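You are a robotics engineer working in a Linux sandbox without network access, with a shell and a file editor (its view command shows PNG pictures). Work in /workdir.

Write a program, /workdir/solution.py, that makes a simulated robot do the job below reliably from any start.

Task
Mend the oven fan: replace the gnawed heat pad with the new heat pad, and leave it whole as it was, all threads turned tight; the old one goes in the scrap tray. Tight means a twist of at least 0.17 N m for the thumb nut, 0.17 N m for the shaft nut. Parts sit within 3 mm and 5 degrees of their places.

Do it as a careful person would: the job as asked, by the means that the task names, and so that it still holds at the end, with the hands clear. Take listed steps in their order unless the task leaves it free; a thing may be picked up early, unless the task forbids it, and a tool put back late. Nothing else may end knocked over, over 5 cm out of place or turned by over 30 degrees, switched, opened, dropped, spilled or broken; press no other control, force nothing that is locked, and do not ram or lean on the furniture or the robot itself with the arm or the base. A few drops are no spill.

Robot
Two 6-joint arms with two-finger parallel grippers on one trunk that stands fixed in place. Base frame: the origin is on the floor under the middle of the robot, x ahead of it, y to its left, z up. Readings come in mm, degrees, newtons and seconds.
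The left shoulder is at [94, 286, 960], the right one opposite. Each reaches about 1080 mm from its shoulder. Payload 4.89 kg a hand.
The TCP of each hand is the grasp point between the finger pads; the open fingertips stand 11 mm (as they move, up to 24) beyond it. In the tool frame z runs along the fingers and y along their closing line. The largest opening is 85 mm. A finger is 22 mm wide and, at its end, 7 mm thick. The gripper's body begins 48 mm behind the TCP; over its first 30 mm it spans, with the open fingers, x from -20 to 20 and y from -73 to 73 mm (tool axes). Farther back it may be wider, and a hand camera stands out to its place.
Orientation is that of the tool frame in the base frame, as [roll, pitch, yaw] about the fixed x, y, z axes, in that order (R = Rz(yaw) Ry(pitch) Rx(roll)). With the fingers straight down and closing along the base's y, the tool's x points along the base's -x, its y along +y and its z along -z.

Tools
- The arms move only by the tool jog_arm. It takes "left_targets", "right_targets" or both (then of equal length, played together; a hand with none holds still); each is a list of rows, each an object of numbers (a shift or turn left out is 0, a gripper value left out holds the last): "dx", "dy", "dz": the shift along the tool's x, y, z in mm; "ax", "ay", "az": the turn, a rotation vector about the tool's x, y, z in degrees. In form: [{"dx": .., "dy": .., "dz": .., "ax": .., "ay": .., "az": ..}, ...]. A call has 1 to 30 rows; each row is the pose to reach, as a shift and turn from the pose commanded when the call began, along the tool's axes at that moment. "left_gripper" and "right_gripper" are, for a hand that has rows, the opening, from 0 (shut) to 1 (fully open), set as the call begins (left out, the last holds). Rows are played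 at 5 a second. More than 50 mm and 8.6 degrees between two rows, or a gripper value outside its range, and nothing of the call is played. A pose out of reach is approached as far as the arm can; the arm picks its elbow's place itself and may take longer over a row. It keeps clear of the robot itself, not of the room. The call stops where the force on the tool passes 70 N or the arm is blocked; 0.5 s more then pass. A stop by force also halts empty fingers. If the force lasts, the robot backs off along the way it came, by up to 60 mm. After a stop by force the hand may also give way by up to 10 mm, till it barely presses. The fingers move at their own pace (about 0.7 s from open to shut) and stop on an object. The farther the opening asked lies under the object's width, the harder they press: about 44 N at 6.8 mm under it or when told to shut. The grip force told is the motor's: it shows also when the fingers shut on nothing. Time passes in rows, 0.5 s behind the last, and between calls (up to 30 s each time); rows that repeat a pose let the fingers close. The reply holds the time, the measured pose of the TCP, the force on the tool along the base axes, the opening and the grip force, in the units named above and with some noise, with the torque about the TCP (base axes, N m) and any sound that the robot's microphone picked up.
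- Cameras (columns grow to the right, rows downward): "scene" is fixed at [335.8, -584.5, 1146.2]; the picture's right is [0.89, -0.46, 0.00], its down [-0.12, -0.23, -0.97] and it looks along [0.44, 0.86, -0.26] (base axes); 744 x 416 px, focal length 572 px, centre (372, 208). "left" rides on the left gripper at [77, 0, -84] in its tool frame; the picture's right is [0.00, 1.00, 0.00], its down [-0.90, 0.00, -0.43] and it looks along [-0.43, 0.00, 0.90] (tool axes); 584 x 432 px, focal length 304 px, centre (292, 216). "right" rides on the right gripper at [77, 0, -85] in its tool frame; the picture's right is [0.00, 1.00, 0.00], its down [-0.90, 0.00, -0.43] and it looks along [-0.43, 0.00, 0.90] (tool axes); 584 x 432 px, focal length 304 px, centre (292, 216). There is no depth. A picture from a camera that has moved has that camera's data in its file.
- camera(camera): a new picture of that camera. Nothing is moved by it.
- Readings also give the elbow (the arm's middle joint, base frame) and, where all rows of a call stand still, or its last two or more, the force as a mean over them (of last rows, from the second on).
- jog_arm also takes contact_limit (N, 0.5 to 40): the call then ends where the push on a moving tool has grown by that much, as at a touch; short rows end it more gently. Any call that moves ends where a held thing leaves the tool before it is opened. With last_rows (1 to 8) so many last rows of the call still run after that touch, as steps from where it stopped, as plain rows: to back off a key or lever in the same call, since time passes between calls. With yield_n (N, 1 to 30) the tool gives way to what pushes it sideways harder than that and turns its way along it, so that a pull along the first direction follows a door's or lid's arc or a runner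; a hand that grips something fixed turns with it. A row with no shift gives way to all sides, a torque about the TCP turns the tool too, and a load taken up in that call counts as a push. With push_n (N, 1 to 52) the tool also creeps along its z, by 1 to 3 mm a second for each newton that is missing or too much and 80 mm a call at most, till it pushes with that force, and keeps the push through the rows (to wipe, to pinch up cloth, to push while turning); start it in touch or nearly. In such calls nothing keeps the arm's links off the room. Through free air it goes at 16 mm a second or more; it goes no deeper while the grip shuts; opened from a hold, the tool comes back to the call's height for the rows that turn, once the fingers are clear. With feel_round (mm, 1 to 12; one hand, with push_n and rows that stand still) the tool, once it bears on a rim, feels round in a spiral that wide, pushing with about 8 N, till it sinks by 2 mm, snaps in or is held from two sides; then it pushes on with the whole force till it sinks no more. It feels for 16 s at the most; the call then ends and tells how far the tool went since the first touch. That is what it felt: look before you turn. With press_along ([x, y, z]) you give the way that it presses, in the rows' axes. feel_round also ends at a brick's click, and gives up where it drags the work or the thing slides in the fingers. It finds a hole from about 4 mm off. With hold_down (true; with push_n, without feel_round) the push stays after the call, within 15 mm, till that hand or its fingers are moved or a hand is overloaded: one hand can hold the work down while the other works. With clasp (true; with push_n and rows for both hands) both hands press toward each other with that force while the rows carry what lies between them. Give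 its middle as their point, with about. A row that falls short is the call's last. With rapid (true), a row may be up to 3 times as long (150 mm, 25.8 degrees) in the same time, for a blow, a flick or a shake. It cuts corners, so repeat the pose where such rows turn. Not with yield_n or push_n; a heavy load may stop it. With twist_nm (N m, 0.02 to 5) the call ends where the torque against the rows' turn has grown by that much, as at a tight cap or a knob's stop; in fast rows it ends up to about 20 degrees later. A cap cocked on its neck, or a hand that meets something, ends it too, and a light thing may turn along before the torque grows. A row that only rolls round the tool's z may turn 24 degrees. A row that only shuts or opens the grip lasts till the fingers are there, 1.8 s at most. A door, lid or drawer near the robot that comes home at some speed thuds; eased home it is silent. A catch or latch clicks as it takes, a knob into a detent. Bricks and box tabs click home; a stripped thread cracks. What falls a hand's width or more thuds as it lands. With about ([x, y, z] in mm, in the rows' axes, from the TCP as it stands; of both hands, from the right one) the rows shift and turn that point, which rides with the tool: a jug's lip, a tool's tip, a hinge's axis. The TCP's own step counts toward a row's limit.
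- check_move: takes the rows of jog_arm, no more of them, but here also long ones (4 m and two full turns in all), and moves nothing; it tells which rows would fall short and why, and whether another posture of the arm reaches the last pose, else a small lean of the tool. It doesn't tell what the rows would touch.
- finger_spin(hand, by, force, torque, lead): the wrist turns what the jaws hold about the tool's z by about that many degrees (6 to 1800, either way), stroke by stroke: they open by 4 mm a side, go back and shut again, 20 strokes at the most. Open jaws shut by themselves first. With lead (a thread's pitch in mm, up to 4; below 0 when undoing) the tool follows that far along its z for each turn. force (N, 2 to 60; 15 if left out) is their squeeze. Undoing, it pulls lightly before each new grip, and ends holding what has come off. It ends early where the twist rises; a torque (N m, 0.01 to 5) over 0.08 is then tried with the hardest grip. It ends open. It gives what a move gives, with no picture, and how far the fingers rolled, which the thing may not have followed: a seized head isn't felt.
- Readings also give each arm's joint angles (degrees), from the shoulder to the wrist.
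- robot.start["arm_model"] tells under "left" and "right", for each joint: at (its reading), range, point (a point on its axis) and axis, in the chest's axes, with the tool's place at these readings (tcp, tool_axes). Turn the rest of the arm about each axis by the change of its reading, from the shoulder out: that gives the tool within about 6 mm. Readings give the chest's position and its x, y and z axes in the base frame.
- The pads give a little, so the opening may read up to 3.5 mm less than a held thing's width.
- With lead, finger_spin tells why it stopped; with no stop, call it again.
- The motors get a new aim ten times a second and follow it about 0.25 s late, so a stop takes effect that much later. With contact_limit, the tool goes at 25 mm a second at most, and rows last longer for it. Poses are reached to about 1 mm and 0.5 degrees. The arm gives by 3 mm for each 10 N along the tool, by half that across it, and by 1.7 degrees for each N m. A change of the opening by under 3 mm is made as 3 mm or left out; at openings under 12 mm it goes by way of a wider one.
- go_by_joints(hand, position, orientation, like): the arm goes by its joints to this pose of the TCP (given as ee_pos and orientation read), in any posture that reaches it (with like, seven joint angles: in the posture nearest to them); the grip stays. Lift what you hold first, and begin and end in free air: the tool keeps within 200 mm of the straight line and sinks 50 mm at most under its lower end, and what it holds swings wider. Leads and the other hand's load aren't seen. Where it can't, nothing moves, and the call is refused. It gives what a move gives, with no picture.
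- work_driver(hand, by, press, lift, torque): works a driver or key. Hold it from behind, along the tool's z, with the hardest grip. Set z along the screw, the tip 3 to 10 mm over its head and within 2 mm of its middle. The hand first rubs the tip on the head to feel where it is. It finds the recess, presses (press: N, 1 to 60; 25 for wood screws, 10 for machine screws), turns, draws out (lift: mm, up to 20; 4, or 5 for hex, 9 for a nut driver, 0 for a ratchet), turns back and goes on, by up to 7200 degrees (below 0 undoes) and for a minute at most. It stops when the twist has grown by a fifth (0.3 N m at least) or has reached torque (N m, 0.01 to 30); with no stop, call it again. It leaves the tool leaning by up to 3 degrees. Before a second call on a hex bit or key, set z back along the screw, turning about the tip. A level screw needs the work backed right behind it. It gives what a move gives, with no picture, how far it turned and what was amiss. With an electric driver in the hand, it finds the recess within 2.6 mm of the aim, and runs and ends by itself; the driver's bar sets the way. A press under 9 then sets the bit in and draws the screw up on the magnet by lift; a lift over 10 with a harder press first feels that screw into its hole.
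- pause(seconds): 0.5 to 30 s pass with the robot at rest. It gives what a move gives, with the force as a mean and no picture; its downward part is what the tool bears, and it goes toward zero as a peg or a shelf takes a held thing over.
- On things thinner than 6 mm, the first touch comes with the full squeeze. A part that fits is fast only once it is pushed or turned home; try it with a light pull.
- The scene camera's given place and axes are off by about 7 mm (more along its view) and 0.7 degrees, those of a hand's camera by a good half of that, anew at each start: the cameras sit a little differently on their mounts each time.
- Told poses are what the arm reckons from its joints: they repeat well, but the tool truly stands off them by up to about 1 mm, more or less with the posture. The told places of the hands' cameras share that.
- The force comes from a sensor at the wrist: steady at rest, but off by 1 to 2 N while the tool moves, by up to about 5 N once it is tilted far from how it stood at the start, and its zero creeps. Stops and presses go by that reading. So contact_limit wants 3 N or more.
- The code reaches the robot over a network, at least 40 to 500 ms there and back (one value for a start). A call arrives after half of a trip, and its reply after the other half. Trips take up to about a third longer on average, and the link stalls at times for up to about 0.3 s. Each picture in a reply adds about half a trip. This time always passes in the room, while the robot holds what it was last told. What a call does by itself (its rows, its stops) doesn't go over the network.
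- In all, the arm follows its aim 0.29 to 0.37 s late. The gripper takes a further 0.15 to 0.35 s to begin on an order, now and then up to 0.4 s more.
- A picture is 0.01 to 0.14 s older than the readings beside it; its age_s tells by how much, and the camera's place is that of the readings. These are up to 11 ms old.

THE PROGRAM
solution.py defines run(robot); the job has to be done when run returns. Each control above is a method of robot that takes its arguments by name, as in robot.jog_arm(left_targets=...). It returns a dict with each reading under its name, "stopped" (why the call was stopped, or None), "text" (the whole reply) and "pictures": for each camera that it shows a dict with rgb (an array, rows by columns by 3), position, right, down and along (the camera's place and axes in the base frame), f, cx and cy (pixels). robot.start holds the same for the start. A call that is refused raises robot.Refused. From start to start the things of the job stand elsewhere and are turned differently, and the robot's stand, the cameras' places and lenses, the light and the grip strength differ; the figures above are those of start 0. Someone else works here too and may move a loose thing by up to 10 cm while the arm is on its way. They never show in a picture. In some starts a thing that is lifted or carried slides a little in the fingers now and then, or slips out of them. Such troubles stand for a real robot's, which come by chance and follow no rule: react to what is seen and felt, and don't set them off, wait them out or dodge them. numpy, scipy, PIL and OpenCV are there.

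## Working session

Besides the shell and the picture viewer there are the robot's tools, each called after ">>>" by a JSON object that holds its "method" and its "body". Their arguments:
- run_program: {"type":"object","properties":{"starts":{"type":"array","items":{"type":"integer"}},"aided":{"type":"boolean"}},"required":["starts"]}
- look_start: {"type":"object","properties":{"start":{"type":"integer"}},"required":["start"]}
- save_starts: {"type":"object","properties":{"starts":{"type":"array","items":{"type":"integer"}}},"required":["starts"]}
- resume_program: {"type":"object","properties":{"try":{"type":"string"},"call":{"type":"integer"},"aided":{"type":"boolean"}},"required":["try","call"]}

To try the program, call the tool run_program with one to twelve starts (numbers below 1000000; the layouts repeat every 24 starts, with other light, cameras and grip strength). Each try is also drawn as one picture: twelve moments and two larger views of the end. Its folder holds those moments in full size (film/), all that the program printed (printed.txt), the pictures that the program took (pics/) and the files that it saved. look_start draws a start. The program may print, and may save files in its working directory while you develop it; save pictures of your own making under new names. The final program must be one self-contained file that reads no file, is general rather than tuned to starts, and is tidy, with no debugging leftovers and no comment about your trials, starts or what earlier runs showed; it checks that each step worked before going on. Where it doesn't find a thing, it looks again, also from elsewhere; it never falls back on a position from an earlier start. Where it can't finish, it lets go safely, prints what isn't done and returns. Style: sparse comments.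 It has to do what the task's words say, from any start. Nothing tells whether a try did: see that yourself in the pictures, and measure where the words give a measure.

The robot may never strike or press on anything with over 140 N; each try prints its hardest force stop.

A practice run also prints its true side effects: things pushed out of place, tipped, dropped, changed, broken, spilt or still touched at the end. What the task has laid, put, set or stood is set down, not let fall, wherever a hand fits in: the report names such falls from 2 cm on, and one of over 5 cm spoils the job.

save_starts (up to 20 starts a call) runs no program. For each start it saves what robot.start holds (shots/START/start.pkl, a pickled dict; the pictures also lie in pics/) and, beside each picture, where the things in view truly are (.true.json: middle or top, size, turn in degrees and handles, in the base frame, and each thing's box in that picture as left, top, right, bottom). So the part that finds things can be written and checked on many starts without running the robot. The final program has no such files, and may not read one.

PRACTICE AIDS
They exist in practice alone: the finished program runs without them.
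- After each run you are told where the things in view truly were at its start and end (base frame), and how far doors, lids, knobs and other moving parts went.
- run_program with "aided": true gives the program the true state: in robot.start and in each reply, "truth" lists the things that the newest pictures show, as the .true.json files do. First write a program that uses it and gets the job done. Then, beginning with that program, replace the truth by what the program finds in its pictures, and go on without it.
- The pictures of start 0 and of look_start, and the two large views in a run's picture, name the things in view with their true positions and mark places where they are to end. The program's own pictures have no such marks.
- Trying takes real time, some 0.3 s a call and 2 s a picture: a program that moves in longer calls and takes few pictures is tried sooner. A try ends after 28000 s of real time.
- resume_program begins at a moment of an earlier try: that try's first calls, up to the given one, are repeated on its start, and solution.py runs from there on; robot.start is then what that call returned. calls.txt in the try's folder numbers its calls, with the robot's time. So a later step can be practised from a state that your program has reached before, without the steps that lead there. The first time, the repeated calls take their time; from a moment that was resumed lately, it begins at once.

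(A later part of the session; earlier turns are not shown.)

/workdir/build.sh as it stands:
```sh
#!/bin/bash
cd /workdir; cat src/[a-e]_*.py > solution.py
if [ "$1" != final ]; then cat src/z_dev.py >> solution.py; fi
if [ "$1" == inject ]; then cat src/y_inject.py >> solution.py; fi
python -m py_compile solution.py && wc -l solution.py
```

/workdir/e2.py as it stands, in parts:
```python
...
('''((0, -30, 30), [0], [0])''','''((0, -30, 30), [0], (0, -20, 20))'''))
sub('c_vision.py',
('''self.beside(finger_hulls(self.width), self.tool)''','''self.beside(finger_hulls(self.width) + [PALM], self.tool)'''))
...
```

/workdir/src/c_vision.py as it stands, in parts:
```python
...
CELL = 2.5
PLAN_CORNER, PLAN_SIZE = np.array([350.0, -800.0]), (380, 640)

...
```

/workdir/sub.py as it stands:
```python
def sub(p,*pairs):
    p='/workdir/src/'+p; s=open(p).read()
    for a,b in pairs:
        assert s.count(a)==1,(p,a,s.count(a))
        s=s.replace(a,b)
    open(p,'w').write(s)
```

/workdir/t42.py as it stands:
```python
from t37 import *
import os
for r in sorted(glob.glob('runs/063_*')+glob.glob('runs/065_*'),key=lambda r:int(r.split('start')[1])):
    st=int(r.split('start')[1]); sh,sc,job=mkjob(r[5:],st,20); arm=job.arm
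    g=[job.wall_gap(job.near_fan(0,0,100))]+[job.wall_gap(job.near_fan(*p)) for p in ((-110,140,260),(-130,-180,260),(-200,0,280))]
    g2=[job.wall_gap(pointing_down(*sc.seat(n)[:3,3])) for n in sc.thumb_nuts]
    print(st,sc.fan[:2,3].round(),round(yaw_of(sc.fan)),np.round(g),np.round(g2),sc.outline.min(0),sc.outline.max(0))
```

```bash
cd /workdir && python - <<'EOF'
from sub import sub
sub('c_vision.py',('np.array([350.0, -800.0]), (380, 640)','np.array([350.0, -900.0]), (440, 720)'))
EOF
python t42.py | awk 'NR%3==1'; sed -n 60,319p src/c_vision.py
```

```text
0 [818. 246.] 90 [310. 187. 463. 299.] [356. 264.] [ 625.  -142.5] [1222.5  675. ]
3 [ 893. -122.] 45 [374. 524. 336. 485.] [379. 369.] [ 487.5 -682.5] [1400.   312.5]
6 [817. 247.] 90 [309. 187. 463. 299.] [356. 264.] [ 625. -145.] [1222.5  675. ]
9 [919. 346.] 90 [322. 213. 488. 336.] [368. 277.] [727.5 -42.5] [1320.  775.]
12 [869. 297.] 90 [316. 200. 476. 318.] [362. 271.] [677.5 -92.5] [1272.5  725. ]
15 [819. 247.] 90 [310. 187. 463. 299.] [356. 264.] [ 627.5 -142.5] [1230.  675.]
18 [868. 247.] 90 [310. 185. 464. 299.] [356. 264.] [ 675.  -142.5] [1275.  675.]
21 [818. 348.] 90 [324. 221. 489. 341.] [369. 280.] [627.5 -40. ] [1217.5  777.5]
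        self.told = np.eye(4)
        self.told[:3] = np.array([picture[key] for key in ('right', 'down', 'along', 'position')]).T
        self.focal = picture['f']
        self.centre = np.array([picture['cx'], picture['cy']]) - 0.5
        self.tool, self.width = tool, width
        self.image = cv2.GaussianBlur(picture['rgb'].astype(np.float32), (0, 0), 0.7)
        self.screens, self.masks = [], {}
        self.set_mount(mount)

    def set_mount(self, mount):
        self.camera = self.told @ mount
        self.clear = self.beside(finger_hulls(self.width) + [PALM], self.tool)

    def beside(self, hulls, pose):
        mask = np.ones(self.image.shape[:2], np.float32)
        for hull in hulls:
            fill(mask, self.project(apply(pose, hull)), 0, 2)
        return mask

    def cover(self, shape, pose):
        self.clear *= self.beside(shape.hulls, pose)

    def project(self, points):
        local = apply(inverse(self.camera), points)
        return local[..., :2] / np.maximum(local[..., 2:], 5.0) * self.focal + self.centre

    def shows(self, points):
        """Which points lie in the picture, behind neither the fingers nor a screen."""
        shown = read(self.clear, self.project(points)[None])[0] > 0.99
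        for shape, pose in self.screens:
            local = inverse(pose)
            shown &= ~shape.hides(apply(local, points), apply(local, self.camera[:3, 3]))
        return shown

    @cached_property
    def faint(self):
        """The slope of an edge that counts half, given this picture's contrast and sharpness."""
        slopes = np.sqrt(np.square(np.gradient(self.image, axis=(0, 1))).sum(0).mean(2))
        return np.clip(0.16 * np.percentile(slopes, 99), 2.8, 5.5)

    @cached_property
    def tones(self):
        logs = np.log(cv2.GaussianBlur(self.image, (0, 0), 1.0) + 4)
        tones = np.dstack([logs[..., 1] - logs[..., 0], logs[..., 1] - logs[..., 2], logs.mean(2)])
        lit = tones[self.image[..., 1] > min(45, np.median(self.image[..., 1]))]
        greenest = lit[lit[:, 0] > np.percentile(lit[:, 0], 92) - 0.04]
        return tones - np.median(greenest, 0)

    def coloured(self, colour, any_light=False):
        if (colour, any_light) not in self.masks:
            low, high = np.array(COLOURS[colour]) + any_light * np.array([(0, 0, -0.45), (0, 0.04, 0)])
            mask = ((self.tones > low) & (self.tones < high)).all(2).astype(np.float32)
            if any_light and colour in METALS:
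                glare = (self.tones[..., 2] > 0.2) & (self.tones[..., 0] < -0.03) | (self.image[..., 1] > 240)
                mask = np.maximum(mask, glare * cv2.dilate(mask, np.ones((15, 15))))
            self.masks[colour, any_light] = mask
        return self.masks[colour, any_light]

    def doubtful(self, part):
        """What may or may not be the part's metal: pure white on brass, and dark green on steel, which mirrors."""
        if part.colour == 'brass':
            return np.float32(self.image.min(2) > 235)
        return self.coloured('bench') * (self.tones[..., 2] < -0.28) * (part.colour in METALS)

    def cells_to_pixels(self, z):
        lens = np.array([[self.focal, 0, self.centre[0]], [0, self.focal, self.centre[1]], [0, 0, 1]])
        cells = np.array([[CELL, 0, PLAN_CORNER[0]], [0, CELL, PLAN_CORNER[1]], [0, 0, z], [0, 0, 1]])
        return lens @ inverse(self.camera)[:3] @ cells

    def plan(self, image, z):
        """An image laid out on the level plane at height z; zero where that isn't seen."""
        return cv2.warpPerspective(image * self.clear, self.cells_to_pixels(z), PLAN_SIZE,
                                   flags=cv2.INTER_LINEAR | cv2.WARP_INVERSE_MAP)

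    def spot(self, part, floor):
        """Likely poses of a part that stands alone at the height of the floor."""
        outline, low, high = part.shape.prisms[0]
        own = self.coloured(part.colour)
        ground = np.maximum(self.coloured('bench'), self.coloured('red'))
        inside, around = (self.plan(image, floor + (low + 2 * high) / 3) for image in (2 * own - 1, ground - 2 * own))
        yaws = np.arange(0, 180, 6) if part.is_slab else [0]
        scores = []
        for yaw in yaws:
            lying = outline @ frame(yaw=yaw)[:2, :2].T
            scores.append(2 * mean_over(inside, polygon(lying))
                          + mean_over(around, polygon(lying, 13) - polygon(lying, 5)))
        scores = np.array(scores)
        return [frame(*at, floor, yaws[scores[:, row, column].argmax()])
                for (row, column), at in peaks(scores.max(0), 1.1)]

    def evidence(self, part, inland, floor):
        """How much each pixel speaks for the part. Its colour counts less on known things and off the bench."""
        unscreened = np.prod([self.beside(shape.hulls, pose) for shape, pose in self.screens], axis=0)
        on_bench = cv2.warpPerspective(np.float32(inland > -20), self.cells_to_pixels(floor), self.clear.shape[::-1])
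        bench = self.coloured('bench')
        own = cv2.morphologyEx(self.coloured(part.colour, True) * (1 - bench), cv2.MORPH_CLOSE, np.ones((5, 5)))
        score = own * (0.25 + unscreened * (0.9 * on_bench - 0.15)) - (1 - own) * (0.5 * unscreened + bench)
        return cv2.GaussianBlur(score * self.clear * (1 - self.doubtful(part)), (0, 0), 1.2)

    def match_colour(self, part, pose):
        """Per visible point in the part: whether the picture has the part's colour there."""
        points = apply(pose, np.vstack([part.shape.rim * scale for scale in (0.85, 0.65, 0.45)]) + part.shape.middle)
        own = np.maximum(self.coloured(part.colour, True), self.doubtful(part) / 2)
        return read(own, self.project(points)[None])[0][self.shows(points)]

    def match_edges(self, shape, pose, blur):
        """Per visible edge point: its offset to a picture edge, a weight, and the offset's derivatives."""
        points, tangents = shape.edges(apply(inverse(pose), self.camera[:3, 3]))
        pixels = self.project(apply(pose, points))
        along = self.project(apply(pose, points + tangents)) - pixels
        points = apply(pose, points)
        keep = self.shows(points) & (norm(along, axis=1) > 0.1) & (abs(pixels - self.centre) < self.centre - 4).all(1)
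        if not keep.any():
            return np.zeros(0), np.zeros(0), np.zeros((0, 12))
        points, pixels, along = points[keep], pixels[keep], along[keep]
        along /= norm(along, axis=1)[:, None]
        across = np.c_[-along[:, 1], along[:, 0]]
        reach = np.ceil(2.5 * blur + 2)
        steps = np.arange(-reach, reach + 0.1, 0.5)
        lines = pixels[:, None] + steps[None, :, None] * across[:, None]
        profile = sum(read(self.image, lines + k * along[:, None]) for k in (-1, 0, 1)) / 3
        slope = np.sqrt(((profile[:, 2:] - profile[:, :-2]) ** 2).mean(2))
        slope *= read(self.clear, lines[:, 1:-1]) > 0.99
        before, here, after = slope[:, :-2], slope[:, 1:-1], slope[:, 2:]
        offsets = steps[2:-2] + 0.25 * (before - after) / np.minimum(before - 2 * here + after, -1e-6)
        strength = np.where((here >= before) & (here > after), here ** 2 / (here ** 2 + self.faint ** 2), 0)
        weights = strength * np.exp(-0.5 * (offsets / blur) ** 2)
        best = np.arange(len(points)), weights.argmax(1)
        local = apply(inverse(self.camera), points)
        push = np.c_[across, -(across * local[:, :2]).sum(1) / local[:, 2]] * self.focal / local[:, 2:]
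        level = frame(*pose[:3, 3], yaw_of(pose))
        own = push @ self.camera[:3, :3].T @ level[:3, :3]
        rates = np.c_[own, np.radians(np.cross(apply(inverse(level), points), own)),
                      -push, -np.radians(np.cross(local, push))]
        return np.clip(offsets[best], -reach, reach), weights[best], rates


def fit(views, shape, pose, slack=FLAT, reach=6.0, calibrate=False):
    """Move the shape onto the pictures' edges, as far as the slack allows.

    Returns its pose, the share of its edges that were found, and the cameras' mount.
    """
    slack = np.r_[slack, np.array([3, 3, 3, 0.4, 0.4, 0.4]) * calibrate]
    free = slack > 0
    mount = inverse(views[0].told) @ views[0].camera
    moved = np.r_[np.zeros(6), step_between(np.eye(4), mount)]
    for blur in np.r_[np.geomspace(reach, 0.8, 9), 0.8, 0.8]:
        matches = [view.match_edges(shape, pose, blur) for view in views]
        offsets, weights, rates = (np.concatenate(column) for column in zip(*matches))
        rates, stiffness = rates[:, free], (blur / slack[free]) ** 2
        step = np.zeros(12)
        step[free] = np.linalg.solve(rates.T * weights @ rates + np.diag(stiffness),
                                     rates.T @ (weights * offsets) - stiffness * moved[free])
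        moved += step
        level = frame(*pose[:3, 3], yaw_of(pose))
        pose = level @ twist(step[:6]) @ inverse(level) @ pose
        if calibrate:
            mount = mount @ twist(step[6:])
            for view in views:
                view.set_mount(mount)
    return pose, weights.sum() / max(len(weights), 40), mount


def colour_share(views, part, pose):
    matches = np.concatenate([view.match_colour(part, pose) for view in views])
    return matches.sum() / max(len(matches), 20)


def doubt(views, part, pose):
    """What speaks against a pose: that it is upside down, or that only one view shows it."""
    witnesses = sum(len(view.match_colour(part, pose)) > 40 for view in views)
    return 0.06 * (tilt_of(pose) > 120) + 0.1 * (witnesses < 2)


def best_of(views, shape, poses, blur=2.0):
    def support(pose):
        weights = np.concatenate([view.match_edges(shape, pose, blur)[1] for view in views])
        return weights.sum() / max(len(weights), 40)
    return max(poses, key=support)


def best_turn(views, shape, pose, period):
    return best_of(views, shape, [pose @ frame(yaw=yaw) for yaw in np.arange(-period / 2, period / 2, 3)])


def spot_rotor(view):
    """The pose of the impeller under its black nut, at whatever height, and how well it fits."""
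    light, black = view.coloured('light'), view.coloured('black')
    disc, nut = polygon(circle(60)), polygon(circle(9))
    guesses = []
    for z in range(700, 1001, 20):
        nuts = view.plan(black, z + 30)
        score = mean_over(view.plan(light, z), disc) * mean_over(nuts, nut) * (1 - mean_over(nuts, disc))
        score *= 0.25 + mean_over(view.plan(1 - light, z), polygon(circle(66), 12) - polygon(circle(66)))
        guesses += [(score[cell], frame(*at, z)) for cell, at in peaks(score, 0.08, 2)]
    found = []
    for _, pose in sorted(guesses, key=lambda guess: -guess[0])[:10]:
        pose = fit([view], ROTOR, pose, (30, 30, 30, 0, 0, 0), 8)[0]
        found.append(fit([view], ROTOR, best_turn([view], ROTOR, pose, 45), LEVEL, 4)[:2])
    return max(found, key=lambda result: result[1], default=(None, 0))


def hunt(views, part, centre, scene):
    """Poses near the centre, in any attitude, that cover much of the part's colour in all views."""
    images, random = [view.evidence(part, scene.inland, scene.bench) for view in views], np.random.default_rng(0)
    body = np.vstack([0.93 * part.shape.rim, 0.55 * part.shape.rim[::2]])
    faces = 1 / np.ptp(body, axis=0)
    block = np.moveaxis(np.mgrid[-200:201:5, -200:201:5, 5:150:5], 0, -1) + (*centre[:2, 3], scene.bench)
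    grid = block.reshape(-1, block.shape[2], 3)
    solid = scene.gaps(dots(grid.reshape(-1, 3)), part).reshape(block.shape[:3]) < -2

    def rating(middles, turns):
        points = middles[:, None] + body @ turns.transpose(0, 2, 1)
        score = -np.maximum(0, scene.bench - points[..., 2].min(1)) / 10
        score -= np.maximum(0, 20 - read(scene.inland, to_cells(points)).mean(1)) / 40
        score -= 2 * map_coordinates(solid, (points - grid[0, 0]).T / 5, order=0).mean(0)
        for view, image in zip(views, images):
            rays = middles - view.camera[:3, 3]
            area = abs(rays[:, None] @ turns)[:, 0] @ faces / norm(rays, axis=1) / norm(faces)
            score += area * read(image, view.project(points)).mean(1) / len(views)
        return score

    votes = np.mean([read(image, view.project(grid)) for view, image in zip(views, images)], axis=0)
    odds = np.maximum(votes * (read(scene.inland, to_cells(grid)) > 5), 0.01).ravel().astype(float) ** 5
    middles = random.choice(grid.reshape(-1, 3), 800, p=odds / odds.sum())
    turns = Rotation.from_quat(random.normal(size=(800, 4))).as_matrix()
    scores = rating(middles, turns)
    for spread in np.geomspace(25, 1.5, 140):
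        steps = random.normal(0, spread, (len(scores), 6)) * (random.random((len(scores), 6)) < 0.5)
        moves = middles + 0.5 * steps[:, :3], Rotation.from_rotvec(steps[:, 3:], degrees=True).as_matrix() @ turns
        tried = rating(*moves)
        better = tried > scores
        middles[better], turns[better], scores[better] = moves[0][better], moves[1][better], tried[better]
        keep = np.argsort(-scores)[:int(0.99 * len(scores))]
        middles, turns, scores = middles[keep], turns[keep], scores[keep]
    poses = [np.vstack([np.c_[turn, middle - turn @ part.shape.middle], [0, 0, 0, 1]])
             for middle, turn in zip(middles, turns)]
    return distinct(poses, part.shape, 7, 2 if part.is_nut else 6)


def distinct(poses, shape, margin, most=99):
    """The first poses whose outlines lie that far apart."""
    kept = []
    for pose in poses:
        outline = apply(pose, shape.rim + shape.middle)
        if all(norm(outline[:, None] - other, axis=2).min(1).mean() > margin for _, other in kept):
            kept.append((pose, outline))
    return [pose for pose, _ in kept[:most]]


def hollowness(views, pose):
    """How much darker than its surround the middle of a nut's underside looks."""
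    contrasts = [0.0]
    for view in views:
        eye = apply(inverse(pose), view.camera[:3, 3])
        rings = [apply(pose, at_height(circle(radius), 0.5)) for radius in (1.5, 7.5)]
        if eye[2] < -0.25 * norm(eye) and view.shows(np.vstack(rings)).all():
            middle, surround = (np.median(read(view.image, view.project(ring)[None])) for ring in rings)
            contrasts.append(1 - (middle + 1) / (surround + 1))
    return max(contrasts)
```

```bash
cd /workdir && ./build.sh && python mkresume.py 067_start45 49 4 6 8 && grep -n "" runs/067_start45/calls.txt | sed -n '238,248p' | cut -c1-120
```

```text
1941 solution.py
238:238 581.4 s jog_arm
239:239 581.6 s camera
240:240 585.5 s jog_arm
241:241 585.8 s camera
242:242 589.7 s jog_arm
243:243 589.9 s camera
244:244 604.3 s jog_arm
245:245 606.9 s jog_arm
246:246 607.1 s camera
247:247 610.5 s jog_arm
248:248 610.7 s camera
```

>>> {"method": "resume_program", "body": {"try": "067_start45", "call": 243, "aided": true}}

```text
start 45: the program ran to its end; ended at 775 s after 69 calls; force stops 0; side effects: none; picture: runs/068_start45/film.png
truly, at the start (base frame, mm): new heat pad middle [723.0, 145.0, 746.0], turned -164.0 degrees; clamp plate middle [818.0, 347.0, 831.0], turned -90.0 degrees; fan impeller middle [818.0, 347.0, 859.0], turned -90.0 degrees; thumb nut middle [818.0, 295.0, 833.0], turned -90.0 degrees; shaft nut middle [818.0, 347.0, 877.0], turned -90.0 degrees; gnawed heat pad middle [818.0, 347.0, 816.0], turned -90.0 degrees; scrap tray top [899.0, 122.0, 744.0], turned -75.0 degrees
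truly, at the end (base frame, mm): new heat pad middle [723.0, 145.0, 746.0], turned -164.0 degrees; clamp plate middle [699.0, 679.0, 748.0], turned 63.0 degrees; fan impeller middle [759.0, 543.0, 749.0], turned -90.0 degrees; thumb nut middle [906.0, 296.0, 747.0], turned 158.0 degrees; gnawed heat pad middle [897.0, 124.0, 750.0], turned -75.0 degrees; scrap tray top [899.0, 122.0, 744.0], turned -75.0 degrees; scrap tray middle [899.0, 122.0, 752.0], turned -75.0 degrees
The heat pad is replaced and the fan is whole again.
```

```bash
cd /workdir && cut -c1-200 runs/068_start45/log.txt | head -50; ./build.sh final && cp solution.py final_v5.py && awk 'length>120' solution.py | wc -l; python -m pyflakes solution.py 2>&1 | head; grep -nE "pickle|open\(|_log|truth|TODO|debug" solution.py
```

```text
    0.0 #1    search clamp plate
  602.7 #7      identify (view1 view2 view3) clamp plate <635.6 314.6 755.0 y-93.6 t180.0> -> True <635.9 314.4 755.0 y86.5 t180.0> 0.94 alt 0.89/t0 T[637.0, 313.0, 748.0] y-93.0 t180 z[740.0, 756.0]
  625.7 #15     identify (view4 view5 view6 view7) clamp plate <635.9 314.4 755.0 y86.5 t180.0> -> True <636.2 314.3 755.0 y86.5 t180.0> 0.95 alt 0.81/t0 T[637.0, 313.0, 748.0] y-93.0 t180 z[740.0, 75
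  625.7 #15   remove clamp plate
  625.7 #15     pick clamp plate None
  625.7 #15       choose_grasp clamp plate None () -> <-33.0 0.0 -7.5 y0.0 t45.0> w56/76 
  643.4 #18       locate view8 clamp plate -> True <636.2 313.4 755.0 y86.5 t180.0> 1.14 T[637.0, 313.0, 748.0] y-93.0 t180 z[740.0, 756.0]
  647.0 #20       locate view9 clamp plate -> True <636.3 313.6 755.0 y86.4 t180.0> 1.14 T[637.0, 313.0, 748.0] y-93.0 t180 z[740.0, 756.0]
  650.2 #22       locate view10 clamp plate -> True <636.0 313.7 755.0 y86.4 t180.0> 1.16 T[637.0, 313.0, 748.0] y-93.0 t180 z[740.0, 756.0]
  652.2 #24       take clamp plate <635.7 313.5 755.0 y86.6 t180.0> 56 -> None [-17.99   0.59 -28.68  -0.31 135.2    0.56] w56.0 T[637.0, 313.0, 748.0] y-93.0 t180 z[740.0, 756.0]
  654.3 #25     park clamp plate
  654.3 #25       choose_spot clamp plate () -> <697.0 678.2 803.1 y56.3 t59.6> 
  654.3 #25       set_down <697.0 678.2 803.1 y56.3 t59.6>
  654.3 #25         carry 102 high 32 rows, swing 54 9
  665.9 #28         check_hold -> True [-19.68   0.73 -29.45  -0.16 135.16   0.61] <697.9 679.0 839.3 y56.3 t59.6> T[703.0, 683.0, 845.0] y56.0 t60 z[777.0, 913.0]
  670.4 #30         release
  673.3 #32         search clamp plate
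  690.5 #38           identify (view13 view14 view15) clamp plate <697.8 678.1 803.1 y56.3 t0.0> -> True <697.7 680.9 739.2 y63.4 t0.0> 0.97 T[699.0, 679.0, 748.0] y63.0 t0 z[740.0, 756.0]
  714.0 #46           identify (view16 view17 view18 view19) clamp plate <697.7 680.9 739.2 y63.4 t0.0> -> True <698.0 680.8 739.2 y63.1 t0.0> 0.96 T[699.0, 679.0, 748.0] y63.0 t0 z[740.0, 756.0]
  714.0 #46   scrap gnawed pad
  714.0 #46     pick gnawed pad None
  714.0 #46       choose_grasp gnawed pad None () -> <0.0 0.0 23.3 y0.0 t180.0> w54/74 
  732.1 #49       locate view20 gnawed pad -> True <816.2 347.8 809.2 y89.8 t0.0> 1.11 T[817.0, 347.0, 816.0] y-90.0 t0 z[810.0, 823.0]
  736.9 #51       locate view21 gnawed pad -> True <816.3 347.6 809.2 y89.8 t0.0> 1.06 T[817.0, 347.0, 816.0] y-90.0 t0 z[810.0, 823.0]
  741.2 #53       locate view22 gnawed pad -> True <816.2 347.7 809.2 y89.8 t0.0> 1.05 T[817.0, 347.0, 816.0] y-90.0 t0 z[810.0, 823.0]
  744.2 #55       take gnawed pad <815.7 347.7 809.2 y89.8 t0.0> 54 -> None [  0.01   0.59 -23.07   0.1    0.2   -0.08] w54.1 T[817.0, 347.0, 817.0] y-90.0 t0 z[810.0, 823.0]
  748.3 #56     lay_in_tray gnawed pad
  748.3 #56       carry 157 high 20 rows, swing 85 119
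  753.5 #58       locate view24 scrap tray -> True <895.7 124.6 739.2 y105.1 t0.0> 1.09 T[899.0, 122.0, 752.0] y-75.0 t0 z[740.0, 765.0]
  753.5 #58       set_down <895.7 124.6 743.2 y105.1 t0.0>
  753.5 #58         carry 104 high 7 rows, swing 119 116
  757.0 #60         check_hold -> False [  0.01   0.59 -23.07   0.1    0.2   -0.08] <895.5 124.5 780.9 y105.2 t0.1> T[897.0, 124.0, 789.0] y-75.0 t0 z[782.0, 795.0]
  761.6 #62         release
  764.6 #65         locate view26 gnawed pad -> True <895.9 124.9 743.2 y105.3 t0.0> 1.08 T[897.0, 124.0, 750.0] y-75.0 t0 z[744.0, 757.0]
  764.6 #66     locate view27 scrap tray -> True <897.4 124.7 739.2 y105.3 t0.0> 0.90 T[899.0, 122.0, 752.0] y-75.0 t0 z[740.0, 765.0]
  764.6 #66   withdraw
  774.8 #69   cpu 53
1840 solution.py
0
python3.13: No module named pyflakes
```

>>> {"method": "run_program", "body": {"starts": [480050,480052,480053,480054,480055,480056,480057,480058,480059,480060,480061,480075]}}

```text
start 480050: the program ran to its end; ended at 1340 s after 502 calls; force stops 0; side effects: none; picture: runs/069_start480050/film.png
truly, at the start (base frame, mm): new heat pad middle [739.0, 176.0, 746.0], turned 160.0 degrees; clamp plate middle [818.0, 297.0, 831.0], turned -90.0 degrees; fan impeller middle [818.0, 297.0, 859.0], turned -90.0 degrees; thumb nut middle [818.0, 349.0, 833.0], turned -90.0 degrees; thumb nut middle [818.0, 245.0, 833.0], turned -90.0 degrees; shaft nut middle [818.0, 297.0, 877.0], turned -90.0 degrees; gnawed heat pad middle [818.0, 297.0, 816.0], turned -90.0 degrees; scrap tray top [917.0, 48.0, 744.0], turned -97.0 degrees
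truly, at the end (base frame, mm): new heat pad middle [818.0, 297.0, 816.0], turned 90.0 degrees; clamp plate middle [819.0, 297.0, 831.0], turned -90.0 degrees; fan impeller middle [818.0, 297.0, 859.0], turned -90.0 degrees; thumb nut middle [818.0, 245.0, 833.0], turned 164.0 degrees; shaft nut middle [818.0, 297.0, 877.0], turned 104.0 degrees; gnawed heat pad middle [916.0, 56.0, 750.0], turned -97.0 degrees
Trying again: the thumb nut slipped out of the fingers.
Trying again: the clamp plate slipped out of the fingers.
The thumb nut is tight at 0.28 N m.
The thumb nut is tight at 0.30 N m.
The shaft nut is tight at 0.33 N m.
The heat pad is replaced and the fan is whole again.

start 480052: the program ran to its end; ended at 1047 s after 463 calls; force stops 0; side effects: none; picture: runs/069_start480052/film.png
truly, at the start (base frame, mm): new heat pad middle [682.0, 175.0, 746.0], turned 84.0 degrees; clamp plate middle [818.0, 347.0, 831.0], turned -90.0 degrees; fan impeller middle [818.0, 347.0, 859.0], turned -90.0 degrees; thumb nut middle [818.0, 295.0, 833.0], turned -90.0 degrees; shaft nut middle [818.0, 347.0, 877.0], turned -90.0 degrees; gnawed heat pad middle [818.0, 347.0, 816.0], turned -90.0 degrees; scrap tray top [855.0, 86.0, 744.0], turned -117.0 degrees
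truly, at the end (base frame, mm): new heat pad middle [819.0, 346.0, 816.0], turned 90.0 degrees; clamp plate middle [819.0, 346.0, 831.0], turned -90.0 degrees; fan impeller middle [819.0, 347.0, 859.0], turned -90.0 degrees; thumb nut middle [818.0, 295.0, 833.0], turned 136.0 degrees; shaft nut middle [818.0, 347.0, 877.0], turned 115.0 degrees; gnawed heat pad middle [853.0, 86.0, 750.0], turned -117.0 degrees; scrap tray top [855.0, 86.0, 744.0], turned -117.0 degrees; scrap tray middle [855.0, 86.0, 752.0], turned -117.0 degrees
The thumb nut is tight at 0.36 N m.
The thumb nut is tight at 0.30 N m.
The shaft nut is tight at 0.33 N m.
The heat pad is replaced and the fan is whole again.

start 480053: the program ran to its end; ended at 1035 s after 477 calls; force stops 0; side effects: none; picture: runs/069_start480053/film.png
truly, at the start (base frame, mm): new heat pad middle [709.0, 42.0, 746.0], turned 53.0 degrees; clamp plate middle [818.0, 347.0, 831.0], turned -90.0 degrees; fan impeller middle [818.0, 347.0, 859.0], turned -90.0 degrees; thumb nut middle [818.0, 399.0, 833.0], turned -90.0 degrees; thumb nut middle [818.0, 295.0, 833.0], turned -90.0 degrees; shaft nut middle [818.0, 347.0, 877.0], turned -90.0 degrees; gnawed heat pad middle [818.0, 347.0, 816.0], turned -90.0 degrees; scrap tray top [854.0, 130.0, 744.0], turned -85.0 degrees
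truly, at the end (base frame, mm): new heat pad middle [819.0, 346.0, 816.0], turned 90.0 degrees; clamp plate middle [818.0, 347.0, 831.0], turned -90.0 degrees; fan impeller middle [819.0, 346.0, 859.0], turned -89.0 degrees; thumb nut middle [818.0, 295.0, 833.0], turned 102.0 degrees; shaft nut middle [818.0, 347.0, 877.0], turned 128.0 degrees; gnawed heat pad middle [852.0, 131.0, 750.0], turned -85.0 degrees; scrap tray top [854.0, 130.0, 744.0], turned -85.0 degrees; scrap tray middle [854.0, 130.0, 752.0], turned -85.0 degrees
The thumb nut is tight at 0.33 N m.
The thumb nut is tight at 0.29 N m.
The shaft nut is tight at 0.32 N m.
The heat pad is replaced and the fan is whole again.

start 480054: the program ran to its end; ended at 1252 s after 505 calls; force stops 0; side effects: none; picture: runs/069_start480054/film.png
truly, at the start (base frame, mm): new heat pad middle [727.0, -41.0, 746.0], turned 40.0 degrees; clamp plate middle [818.0, 247.0, 831.0], turned -90.0 degrees; fan impeller middle [818.0, 247.0, 859.0], turned -90.0 degrees; thumb nut middle [818.0, 299.0, 833.0], turned -90.0 degrees; thumb nut middle [818.0, 195.0, 833.0], turned -90.0 degrees; shaft nut middle [818.0, 247.0, 877.0], turned -90.0 degrees; gnawed heat pad middle [818.0, 247.0, 816.0], turned -90.0 degrees; scrap tray top [912.0, 83.0, 744.0], turned -98.0 degrees
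truly, at the end (base frame, mm): new heat pad middle [818.0, 247.0, 816.0], turned 90.0 degrees; clamp plate middle [818.0, 247.0, 831.0], turned -90.0 degrees; fan impeller middle [818.0, 247.0, 859.0], turned -90.0 degrees; thumb nut middle [818.0, 299.0, 833.0], turned 168.0 degrees; thumb nut middle [818.0, 195.0, 833.0], turned 127.0 degrees; shaft nut middle [818.0, 247.0, 877.0], turned 152.0 degrees; gnawed heat pad middle [914.0, 89.0, 750.0], turned -98.0 degrees; scrap tray top [912.0, 83.0, 744.0], turned -98.0 degrees; scrap tray middle [912.0, 83.0, 752.0], turned -98.0 degrees
Trying again: the thumb nut slipped out of the fingers.
The thumb nut is tight at 0.31 N m.
The thumb nut is tight at 0.30 N m.
The shaft nut is tight at 0.33 N m.
The heat pad is replaced and the fan is whole again.

start 480055: the program ran to its end; ended at 1000 s after 461 calls; force stops 0; side effects: none; picture: runs/069_start480055/film.png
truly, at the start (base frame, mm): new heat pad middle [768.0, 264.0, 746.0], turned -77.0 degrees; clamp plate middle [868.0, 347.0, 831.0], turned -90.0 degrees; fan impeller middle [868.0, 347.0, 859.0], turned -90.0 degrees; thumb nut middle [868.0, 295.0, 833.0], turned -90.0 degrees; shaft nut middle [868.0, 347.0, 877.0], turned -90.0 degrees; gnawed heat pad middle [868.0, 347.0, 816.0], turned -90.0 degrees; scrap tray top [955.0, 92.0, 744.0], turned -96.0 degrees
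truly, at the end (base frame, mm): new heat pad middle [868.0, 346.0, 816.0], turned -90.0 degrees; clamp plate middle [868.0, 347.0, 831.0], turned -90.0 degrees; fan impeller middle [869.0, 346.0, 859.0], turned -90.0 degrees; thumb nut middle [868.0, 295.0, 833.0], turned 134.0 degrees; shaft nut middle [868.0, 347.0, 877.0], turned 115.0 degrees
The thumb nut is tight at 0.36 N m.
The thumb nut is tight at 0.30 N m.
The shaft nut is tight at 0.31 N m.
The heat pad is replaced and the fan is whole again.

start 480056: the program ran to its end; ended at 1148 s after 505 calls; force stops 0; side effects: none; picture: runs/069_start480056/film.png
truly, at the start (base frame, mm): new heat pad middle [710.0, -12.0, 746.0], turned -46.0 degrees; clamp plate middle [818.0, 297.0, 831.0], turned -90.0 degrees; fan impeller middle [818.0, 297.0, 859.0], turned -90.0 degrees; thumb nut middle [818.0, 349.0, 833.0], turned -90.0 degrees; thumb nut middle [818.0, 245.0, 833.0], turned -90.0 degrees; shaft nut middle [818.0, 297.0, 877.0], turned -90.0 degrees; gnawed heat pad middle [818.0, 297.0, 816.0], turned -90.0 degrees; scrap tray top [887.0, 20.0, 744.0], turned -111.0 degrees
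truly, at the end (base frame, mm): new heat pad middle [818.0, 296.0, 816.0], turned -90.0 degrees; clamp plate middle [817.0, 297.0, 831.0], turned -90.0 degrees; fan impeller middle [818.0, 297.0, 859.0], turned -90.0 degrees; thumb nut middle [818.0, 245.0, 833.0], turned 77.0 degrees; shaft nut middle [818.0, 297.0, 877.0], turned 104.0 degrees; gnawed heat pad middle [885.0, 21.0, 750.0], turned -111.0 degrees; scrap tray top [887.0, 20.0, 744.0], turned -111.0 degrees
Trying again: the thumb nut slipped out of the fingers.
The thumb nut is tight at 0.29 N m.
The thumb nut is tight at 0.31 N m.
The shaft nut is tight at 0.32 N m.
The heat pad is replaced and the fan is whole again.

start 480057: the program ran to its end; ended at 1067 s after 466 calls; force stops 0; side effects: none; picture: runs/069_start480057/film.png
truly, at the start (base frame, mm): new heat pad middle [800.0, 72.0, 746.0], turned 68.0 degrees; clamp plate middle [918.0, 347.0, 831.0], turned -90.0 degrees; fan impeller middle [918.0, 347.0, 859.0], turned -90.0 degrees; thumb nut middle [918.0, 295.0, 833.0], turned -90.0 degrees; shaft nut middle [918.0, 347.0, 877.0], turned -90.0 degrees; gnawed heat pad middle [918.0, 347.0, 816.0], turned -90.0 degrees; scrap tray top [930.0, 76.0, 744.0], turned -93.0 degrees
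truly, at the end (base frame, mm): new heat pad middle [918.0, 346.0, 816.0], turned 90.0 degrees; clamp plate middle [919.0, 347.0, 831.0], turned -90.0 degrees; fan impeller middle [918.0, 346.0, 859.0], turned -90.0 degrees; thumb nut middle [918.0, 295.0, 833.0], turned 30.0 degrees; shaft nut middle [918.0, 347.0, 877.0], turned 114.0 degrees; gnawed heat pad middle [928.0, 84.0, 750.0], turned -93.0 degrees; scrap tray top [930.0, 76.0, 744.0], turned -93.0 degrees; scrap tray middle [930.0, 76.0, 752.0], turned -93.0 degrees
The thumb nut is tight at 0.29 N m.
The thumb nut is tight at 0.30 N m.
The shaft nut is tight at 0.29 N m.
The heat pad is replaced and the fan is whole again.

start 480058: the program ran to its end; ended at 1122 s after 460 calls; force stops 0; side effects: none; picture: runs/069_start480058/film.png
truly, at the start (base frame, mm): new heat pad middle [930.0, 418.0, 746.0], turned -80.0 degrees; clamp plate middle [868.0, 297.0, 831.0], turned -90.0 degrees; fan impeller middle [868.0, 297.0, 859.0], turned -90.0 degrees; thumb nut middle [868.0, 349.0, 833.0], turned -90.0 degrees; thumb nut middle [868.0, 245.0, 833.0], turned -90.0 degrees; shaft nut middle [868.0, 297.0, 877.0], turned -90.0 degrees; gnawed heat pad middle [868.0, 297.0, 816.0], turned -90.0 degrees; scrap tray top [814.0, 84.0, 744.0], turned -152.0 degrees
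truly, at the end (base frame, mm): new heat pad middle [868.0, 297.0, 816.0], turned -90.0 degrees; clamp plate middle [868.0, 297.0, 831.0], turned -90.0 degrees; fan impeller middle [868.0, 297.0, 859.0], turned -90.0 degrees; thumb nut middle [868.0, 245.0, 833.0], turned 163.0 degrees; shaft nut middle [868.0, 297.0, 877.0], turned 59.0 degrees; gnawed heat pad middle [813.0, 85.0, 750.0], turned -152.0 degrees; scrap tray top [814.0, 84.0, 744.0], turned -152.0 degrees; scrap tray middle [814.0, 84.0, 752.0], turned -152.0 degrees
The thumb nut is tight at 0.32 N m.
The thumb nut is tight at 0.32 N m.
The shaft nut is tight at 0.29 N m.
The heat pad is replaced and the fan is whole again.

start 480059: the program ran to its end; ended at 1443 s after 583 calls; force stops 0; side effects: none; picture: runs/069_start480059/film.png
truly, at the start (base frame, mm): new heat pad middle [708.0, 194.0, 746.0], turned -65.0 degrees; clamp plate middle [818.0, 247.0, 831.0], turned -90.0 degrees; fan impeller middle [818.0, 247.0, 859.0], turned -90.0 degrees; thumb nut middle [818.0, 299.0, 833.0], turned -90.0 degrees; thumb nut middle [818.0, 195.0, 833.0], turned -90.0 degrees; shaft nut middle [818.0, 247.0, 877.0], turned -90.0 degrees; gnawed heat pad middle [818.0, 247.0, 816.0], turned -90.0 degrees; scrap tray top [827.0, -45.0, 744.0], turned -86.0 degrees
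truly, at the end (base frame, mm): new heat pad middle [817.0, 248.0, 816.0], turned -90.0 degrees; clamp plate middle [818.0, 247.0, 831.0], turned -90.0 degrees; fan impeller middle [818.0, 247.0, 859.0], turned -90.0 degrees; thumb nut middle [818.0, 299.0, 833.0], turned 13.0 degrees; thumb nut middle [818.0, 195.0, 833.0], turned -106.0 degrees; shaft nut middle [818.0, 247.0, 877.0], turned 128.0 degrees; gnawed heat pad middle [825.0, -46.0, 750.0], turned -86.0 degrees
Trying again: the thumb nut slipped out of the fingers.
Trying again: the thumb nut slipped out of the fingers.
The thumb nut is tight at 0.31 N m.
The thumb nut is tight at 0.38 N m.
The shaft nut is tight at 0.31 N m.
The heat pad is replaced and the fan is whole again.

start 480060: the program ran to its end; ended at 1091 s after 461 calls; force stops 0; side effects: none; picture: runs/069_start480060/film.png
truly, at the start (base frame, mm): new heat pad middle [753.0, -6.0, 746.0], turned -68.0 degrees; clamp plate middle [868.0, 297.0, 831.0], turned -90.0 degrees; fan impeller middle [868.0, 297.0, 859.0], turned -90.0 degrees; thumb nut middle [868.0, 349.0, 833.0], turned -90.0 degrees; thumb nut middle [868.0, 245.0, 833.0], turned -90.0 degrees; shaft nut middle [868.0, 297.0, 877.0], turned -90.0 degrees; gnawed heat pad middle [868.0, 297.0, 816.0], turned -90.0 degrees; scrap tray top [929.0, 14.0, 744.0], turned -107.0 degrees
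truly, at the end (base frame, mm): new heat pad middle [869.0, 297.0, 816.0], turned -90.0 degrees; clamp plate middle [869.0, 297.0, 831.0], turned -90.0 degrees; fan impeller middle [868.0, 297.0, 859.0], turned -90.0 degrees; thumb nut middle [868.0, 245.0, 833.0], turned 120.0 degrees; shaft nut middle [868.0, 297.0, 877.0], turned 112.0 degrees; gnawed heat pad middle [930.0, 22.0, 750.0], turned -107.0 degrees; scrap tray top [929.0, 14.0, 744.0], turned -107.0 degrees
The thumb nut is tight at 0.31 N m.
The thumb nut is tight at 0.28 N m.
The shaft nut is tight at 0.28 N m.
The heat pad is replaced and the fan is whole again.

start 480061: the program ran to its end; ended at 1095 s after 469 calls; force stops 0; side effects: none; picture: runs/069_start480061/film.png
truly, at the start (base frame, mm): new heat pad middle [756.0, 203.0, 746.0], turned 3.0 degrees; clamp plate middle [868.0, 297.0, 831.0], turned -90.0 degrees; fan impeller middle [868.0, 297.0, 859.0], turned -90.0 degrees; thumb nut middle [868.0, 349.0, 833.0], turned -90.0 degrees; thumb nut middle [868.0, 245.0, 833.0], turned -90.0 degrees; shaft nut middle [868.0, 297.0, 877.0], turned -90.0 degrees; gnawed heat pad middle [868.0, 297.0, 816.0], turned -90.0 degrees; scrap tray top [782.0, 49.0, 744.0], turned -16.0 degrees
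truly, at the end (base frame, mm): new heat pad middle [869.0, 297.0, 816.0], turned 90.0 degrees; clamp plate middle [868.0, 297.0, 831.0], turned -90.0 degrees; fan impeller middle [869.0, 297.0, 859.0], turned -90.0 degrees; thumb nut middle [868.0, 245.0, 833.0], turned 72.0 degrees; shaft nut middle [868.0, 297.0, 877.0], turned 102.0 degrees; gnawed heat pad middle [783.0, 49.0, 750.0], turned 164.0 degrees; scrap tray top [782.0, 49.0, 744.0], turned -16.0 degrees; scrap tray middle [782.0, 49.0, 752.0], turned -16.0 degrees
The thumb nut is tight at 0.32 N m.
The thumb nut is tight at 0.39 N m.
The shaft nut is tight at 0.30 N m.
The heat pad is replaced and the fan is whole again.

start 480075: the program ran to its end; ended at 1231 s after 646 calls; force stops 0; side effects: none; picture: runs/069_start480075/film.png
truly, at the start (base frame, mm): new heat pad middle [769.0, -121.0, 746.0], turned 39.0 degrees; clamp plate middle [894.0, -121.0, 831.0], turned -135.0 degrees; fan impeller middle [894.0, -121.0, 859.0], turned -135.0 degrees; thumb nut middle [858.0, -158.0, 833.0], turned -135.0 degrees; shaft nut middle [894.0, -121.0, 877.0], turned -135.0 degrees; gnawed heat pad middle [894.0, -121.0, 816.0], turned -135.0 degrees; scrap tray top [827.0, -271.0, 744.0], turned -163.0 degrees; scrap tray middle [827.0, -271.0, 752.0], turned -163.0 degrees
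truly, at the end (base frame, mm): new heat pad middle [895.0, -121.0, 816.0], turned 45.0 degrees; clamp plate middle [895.0, -121.0, 831.0], turned -135.0 degrees; fan impeller middle [894.0, -121.0, 859.0], turned -135.0 degrees; thumb nut middle [858.0, -158.0, 833.0], turned -87.0 degrees; shaft nut middle [894.0, -121.0, 877.0], turned 92.0 degrees; gnawed heat pad middle [826.0, -268.0, 750.0], turned -163.0 degrees; scrap tray top [827.0, -271.0, 744.0], turned -163.0 degrees; scrap tray middle [827.0, -271.0, 752.0], turned -163.0 degrees
The thumb nut is tight at 0.32 N m.
The thumb nut is tight at 0.40 N m.
The shaft nut is tight at 0.35 N m.
The heat pad is replaced and the fan is whole again.
```

```bash
cd /workdir; cat nutpics.py traypics.py; python nutpics.py 069 && cp m.png m2.png && python traypics.py 069; ls -la m.png m2.png
```

```text
import sys,glob,cv2,numpy as np
ims=[]
for run in sorted(glob.glob(f'/workdir/runs/{sys.argv[1]}_*')):
    ps=sorted(glob.glob(run+'/pics/*.png'),key=lambda f:int(f.split('/')[-1].split('_')[0]))
    n=[int(f.split('/')[-1].split('_')[0]) for f in ps]
    big=[i+1 for i in range(len(n)-1) if n[i+1]-n[i]>28]
    im=cv2.imread(ps[big[-2]]); im=cv2.resize(im,None,fx=.8,fy=.8); cv2.putText(im,run.split('_')[-1]+f' {len(big)}',(5,18),0,.6,(0,255,255),2); ims.append(im)
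while len(ims)%4: ims.append(ims[0]*0)
cv2.imwrite('/workdir/m.png',np.vstack([np.hstack(ims[i:i+4]) for i in range(0,len(ims),4)]))
# for each run: the hand picture with the most red after the plate came off, last such
import sys,glob,cv2,numpy as np
ims=[]
for run in sorted(glob.glob(f'/workdir/runs/{sys.argv[1]}_*')):
    ps=sorted(glob.glob(run+'/pics/*.png'),key=lambda f:int(f.split('/')[-1].split('_')[0]))
    n=[int(f.split('/')[-1].split('_')[0]) for f in ps]
    big=[i+1 for i in range(len(n)-1) if n[i+1]-n[i]>28]
    cand=ps[big[2]:big[3]]; red=[]
    for p in cand:
        im=cv2.imread(p).astype(float)+3; red.append((im[...,2]>1.9*im[...,1]).mean())
    k=[i for i,r in enumerate(red) if r>0.55*max(red)][-1]
    im=cv2.resize(cv2.imread(cand[k]),None,fx=.6,fy=.6); cv2.putText(im,run.split('_')[-1],(5,18),0,.6,(0,255,255),2); ims.append(im)
while len(ims)%4: ims.append(ims[0]*0)
cv2.imwrite('/workdir/m.png',np.vstack([np.hstack(ims[i:i+4]) for i in range(0,len(ims),4)]))
-rw-r--r-- 1 agent agent 1470915 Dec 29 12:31 m.png
-rw-r--r-- 1 agent agent 2546024 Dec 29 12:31 m2.png
```

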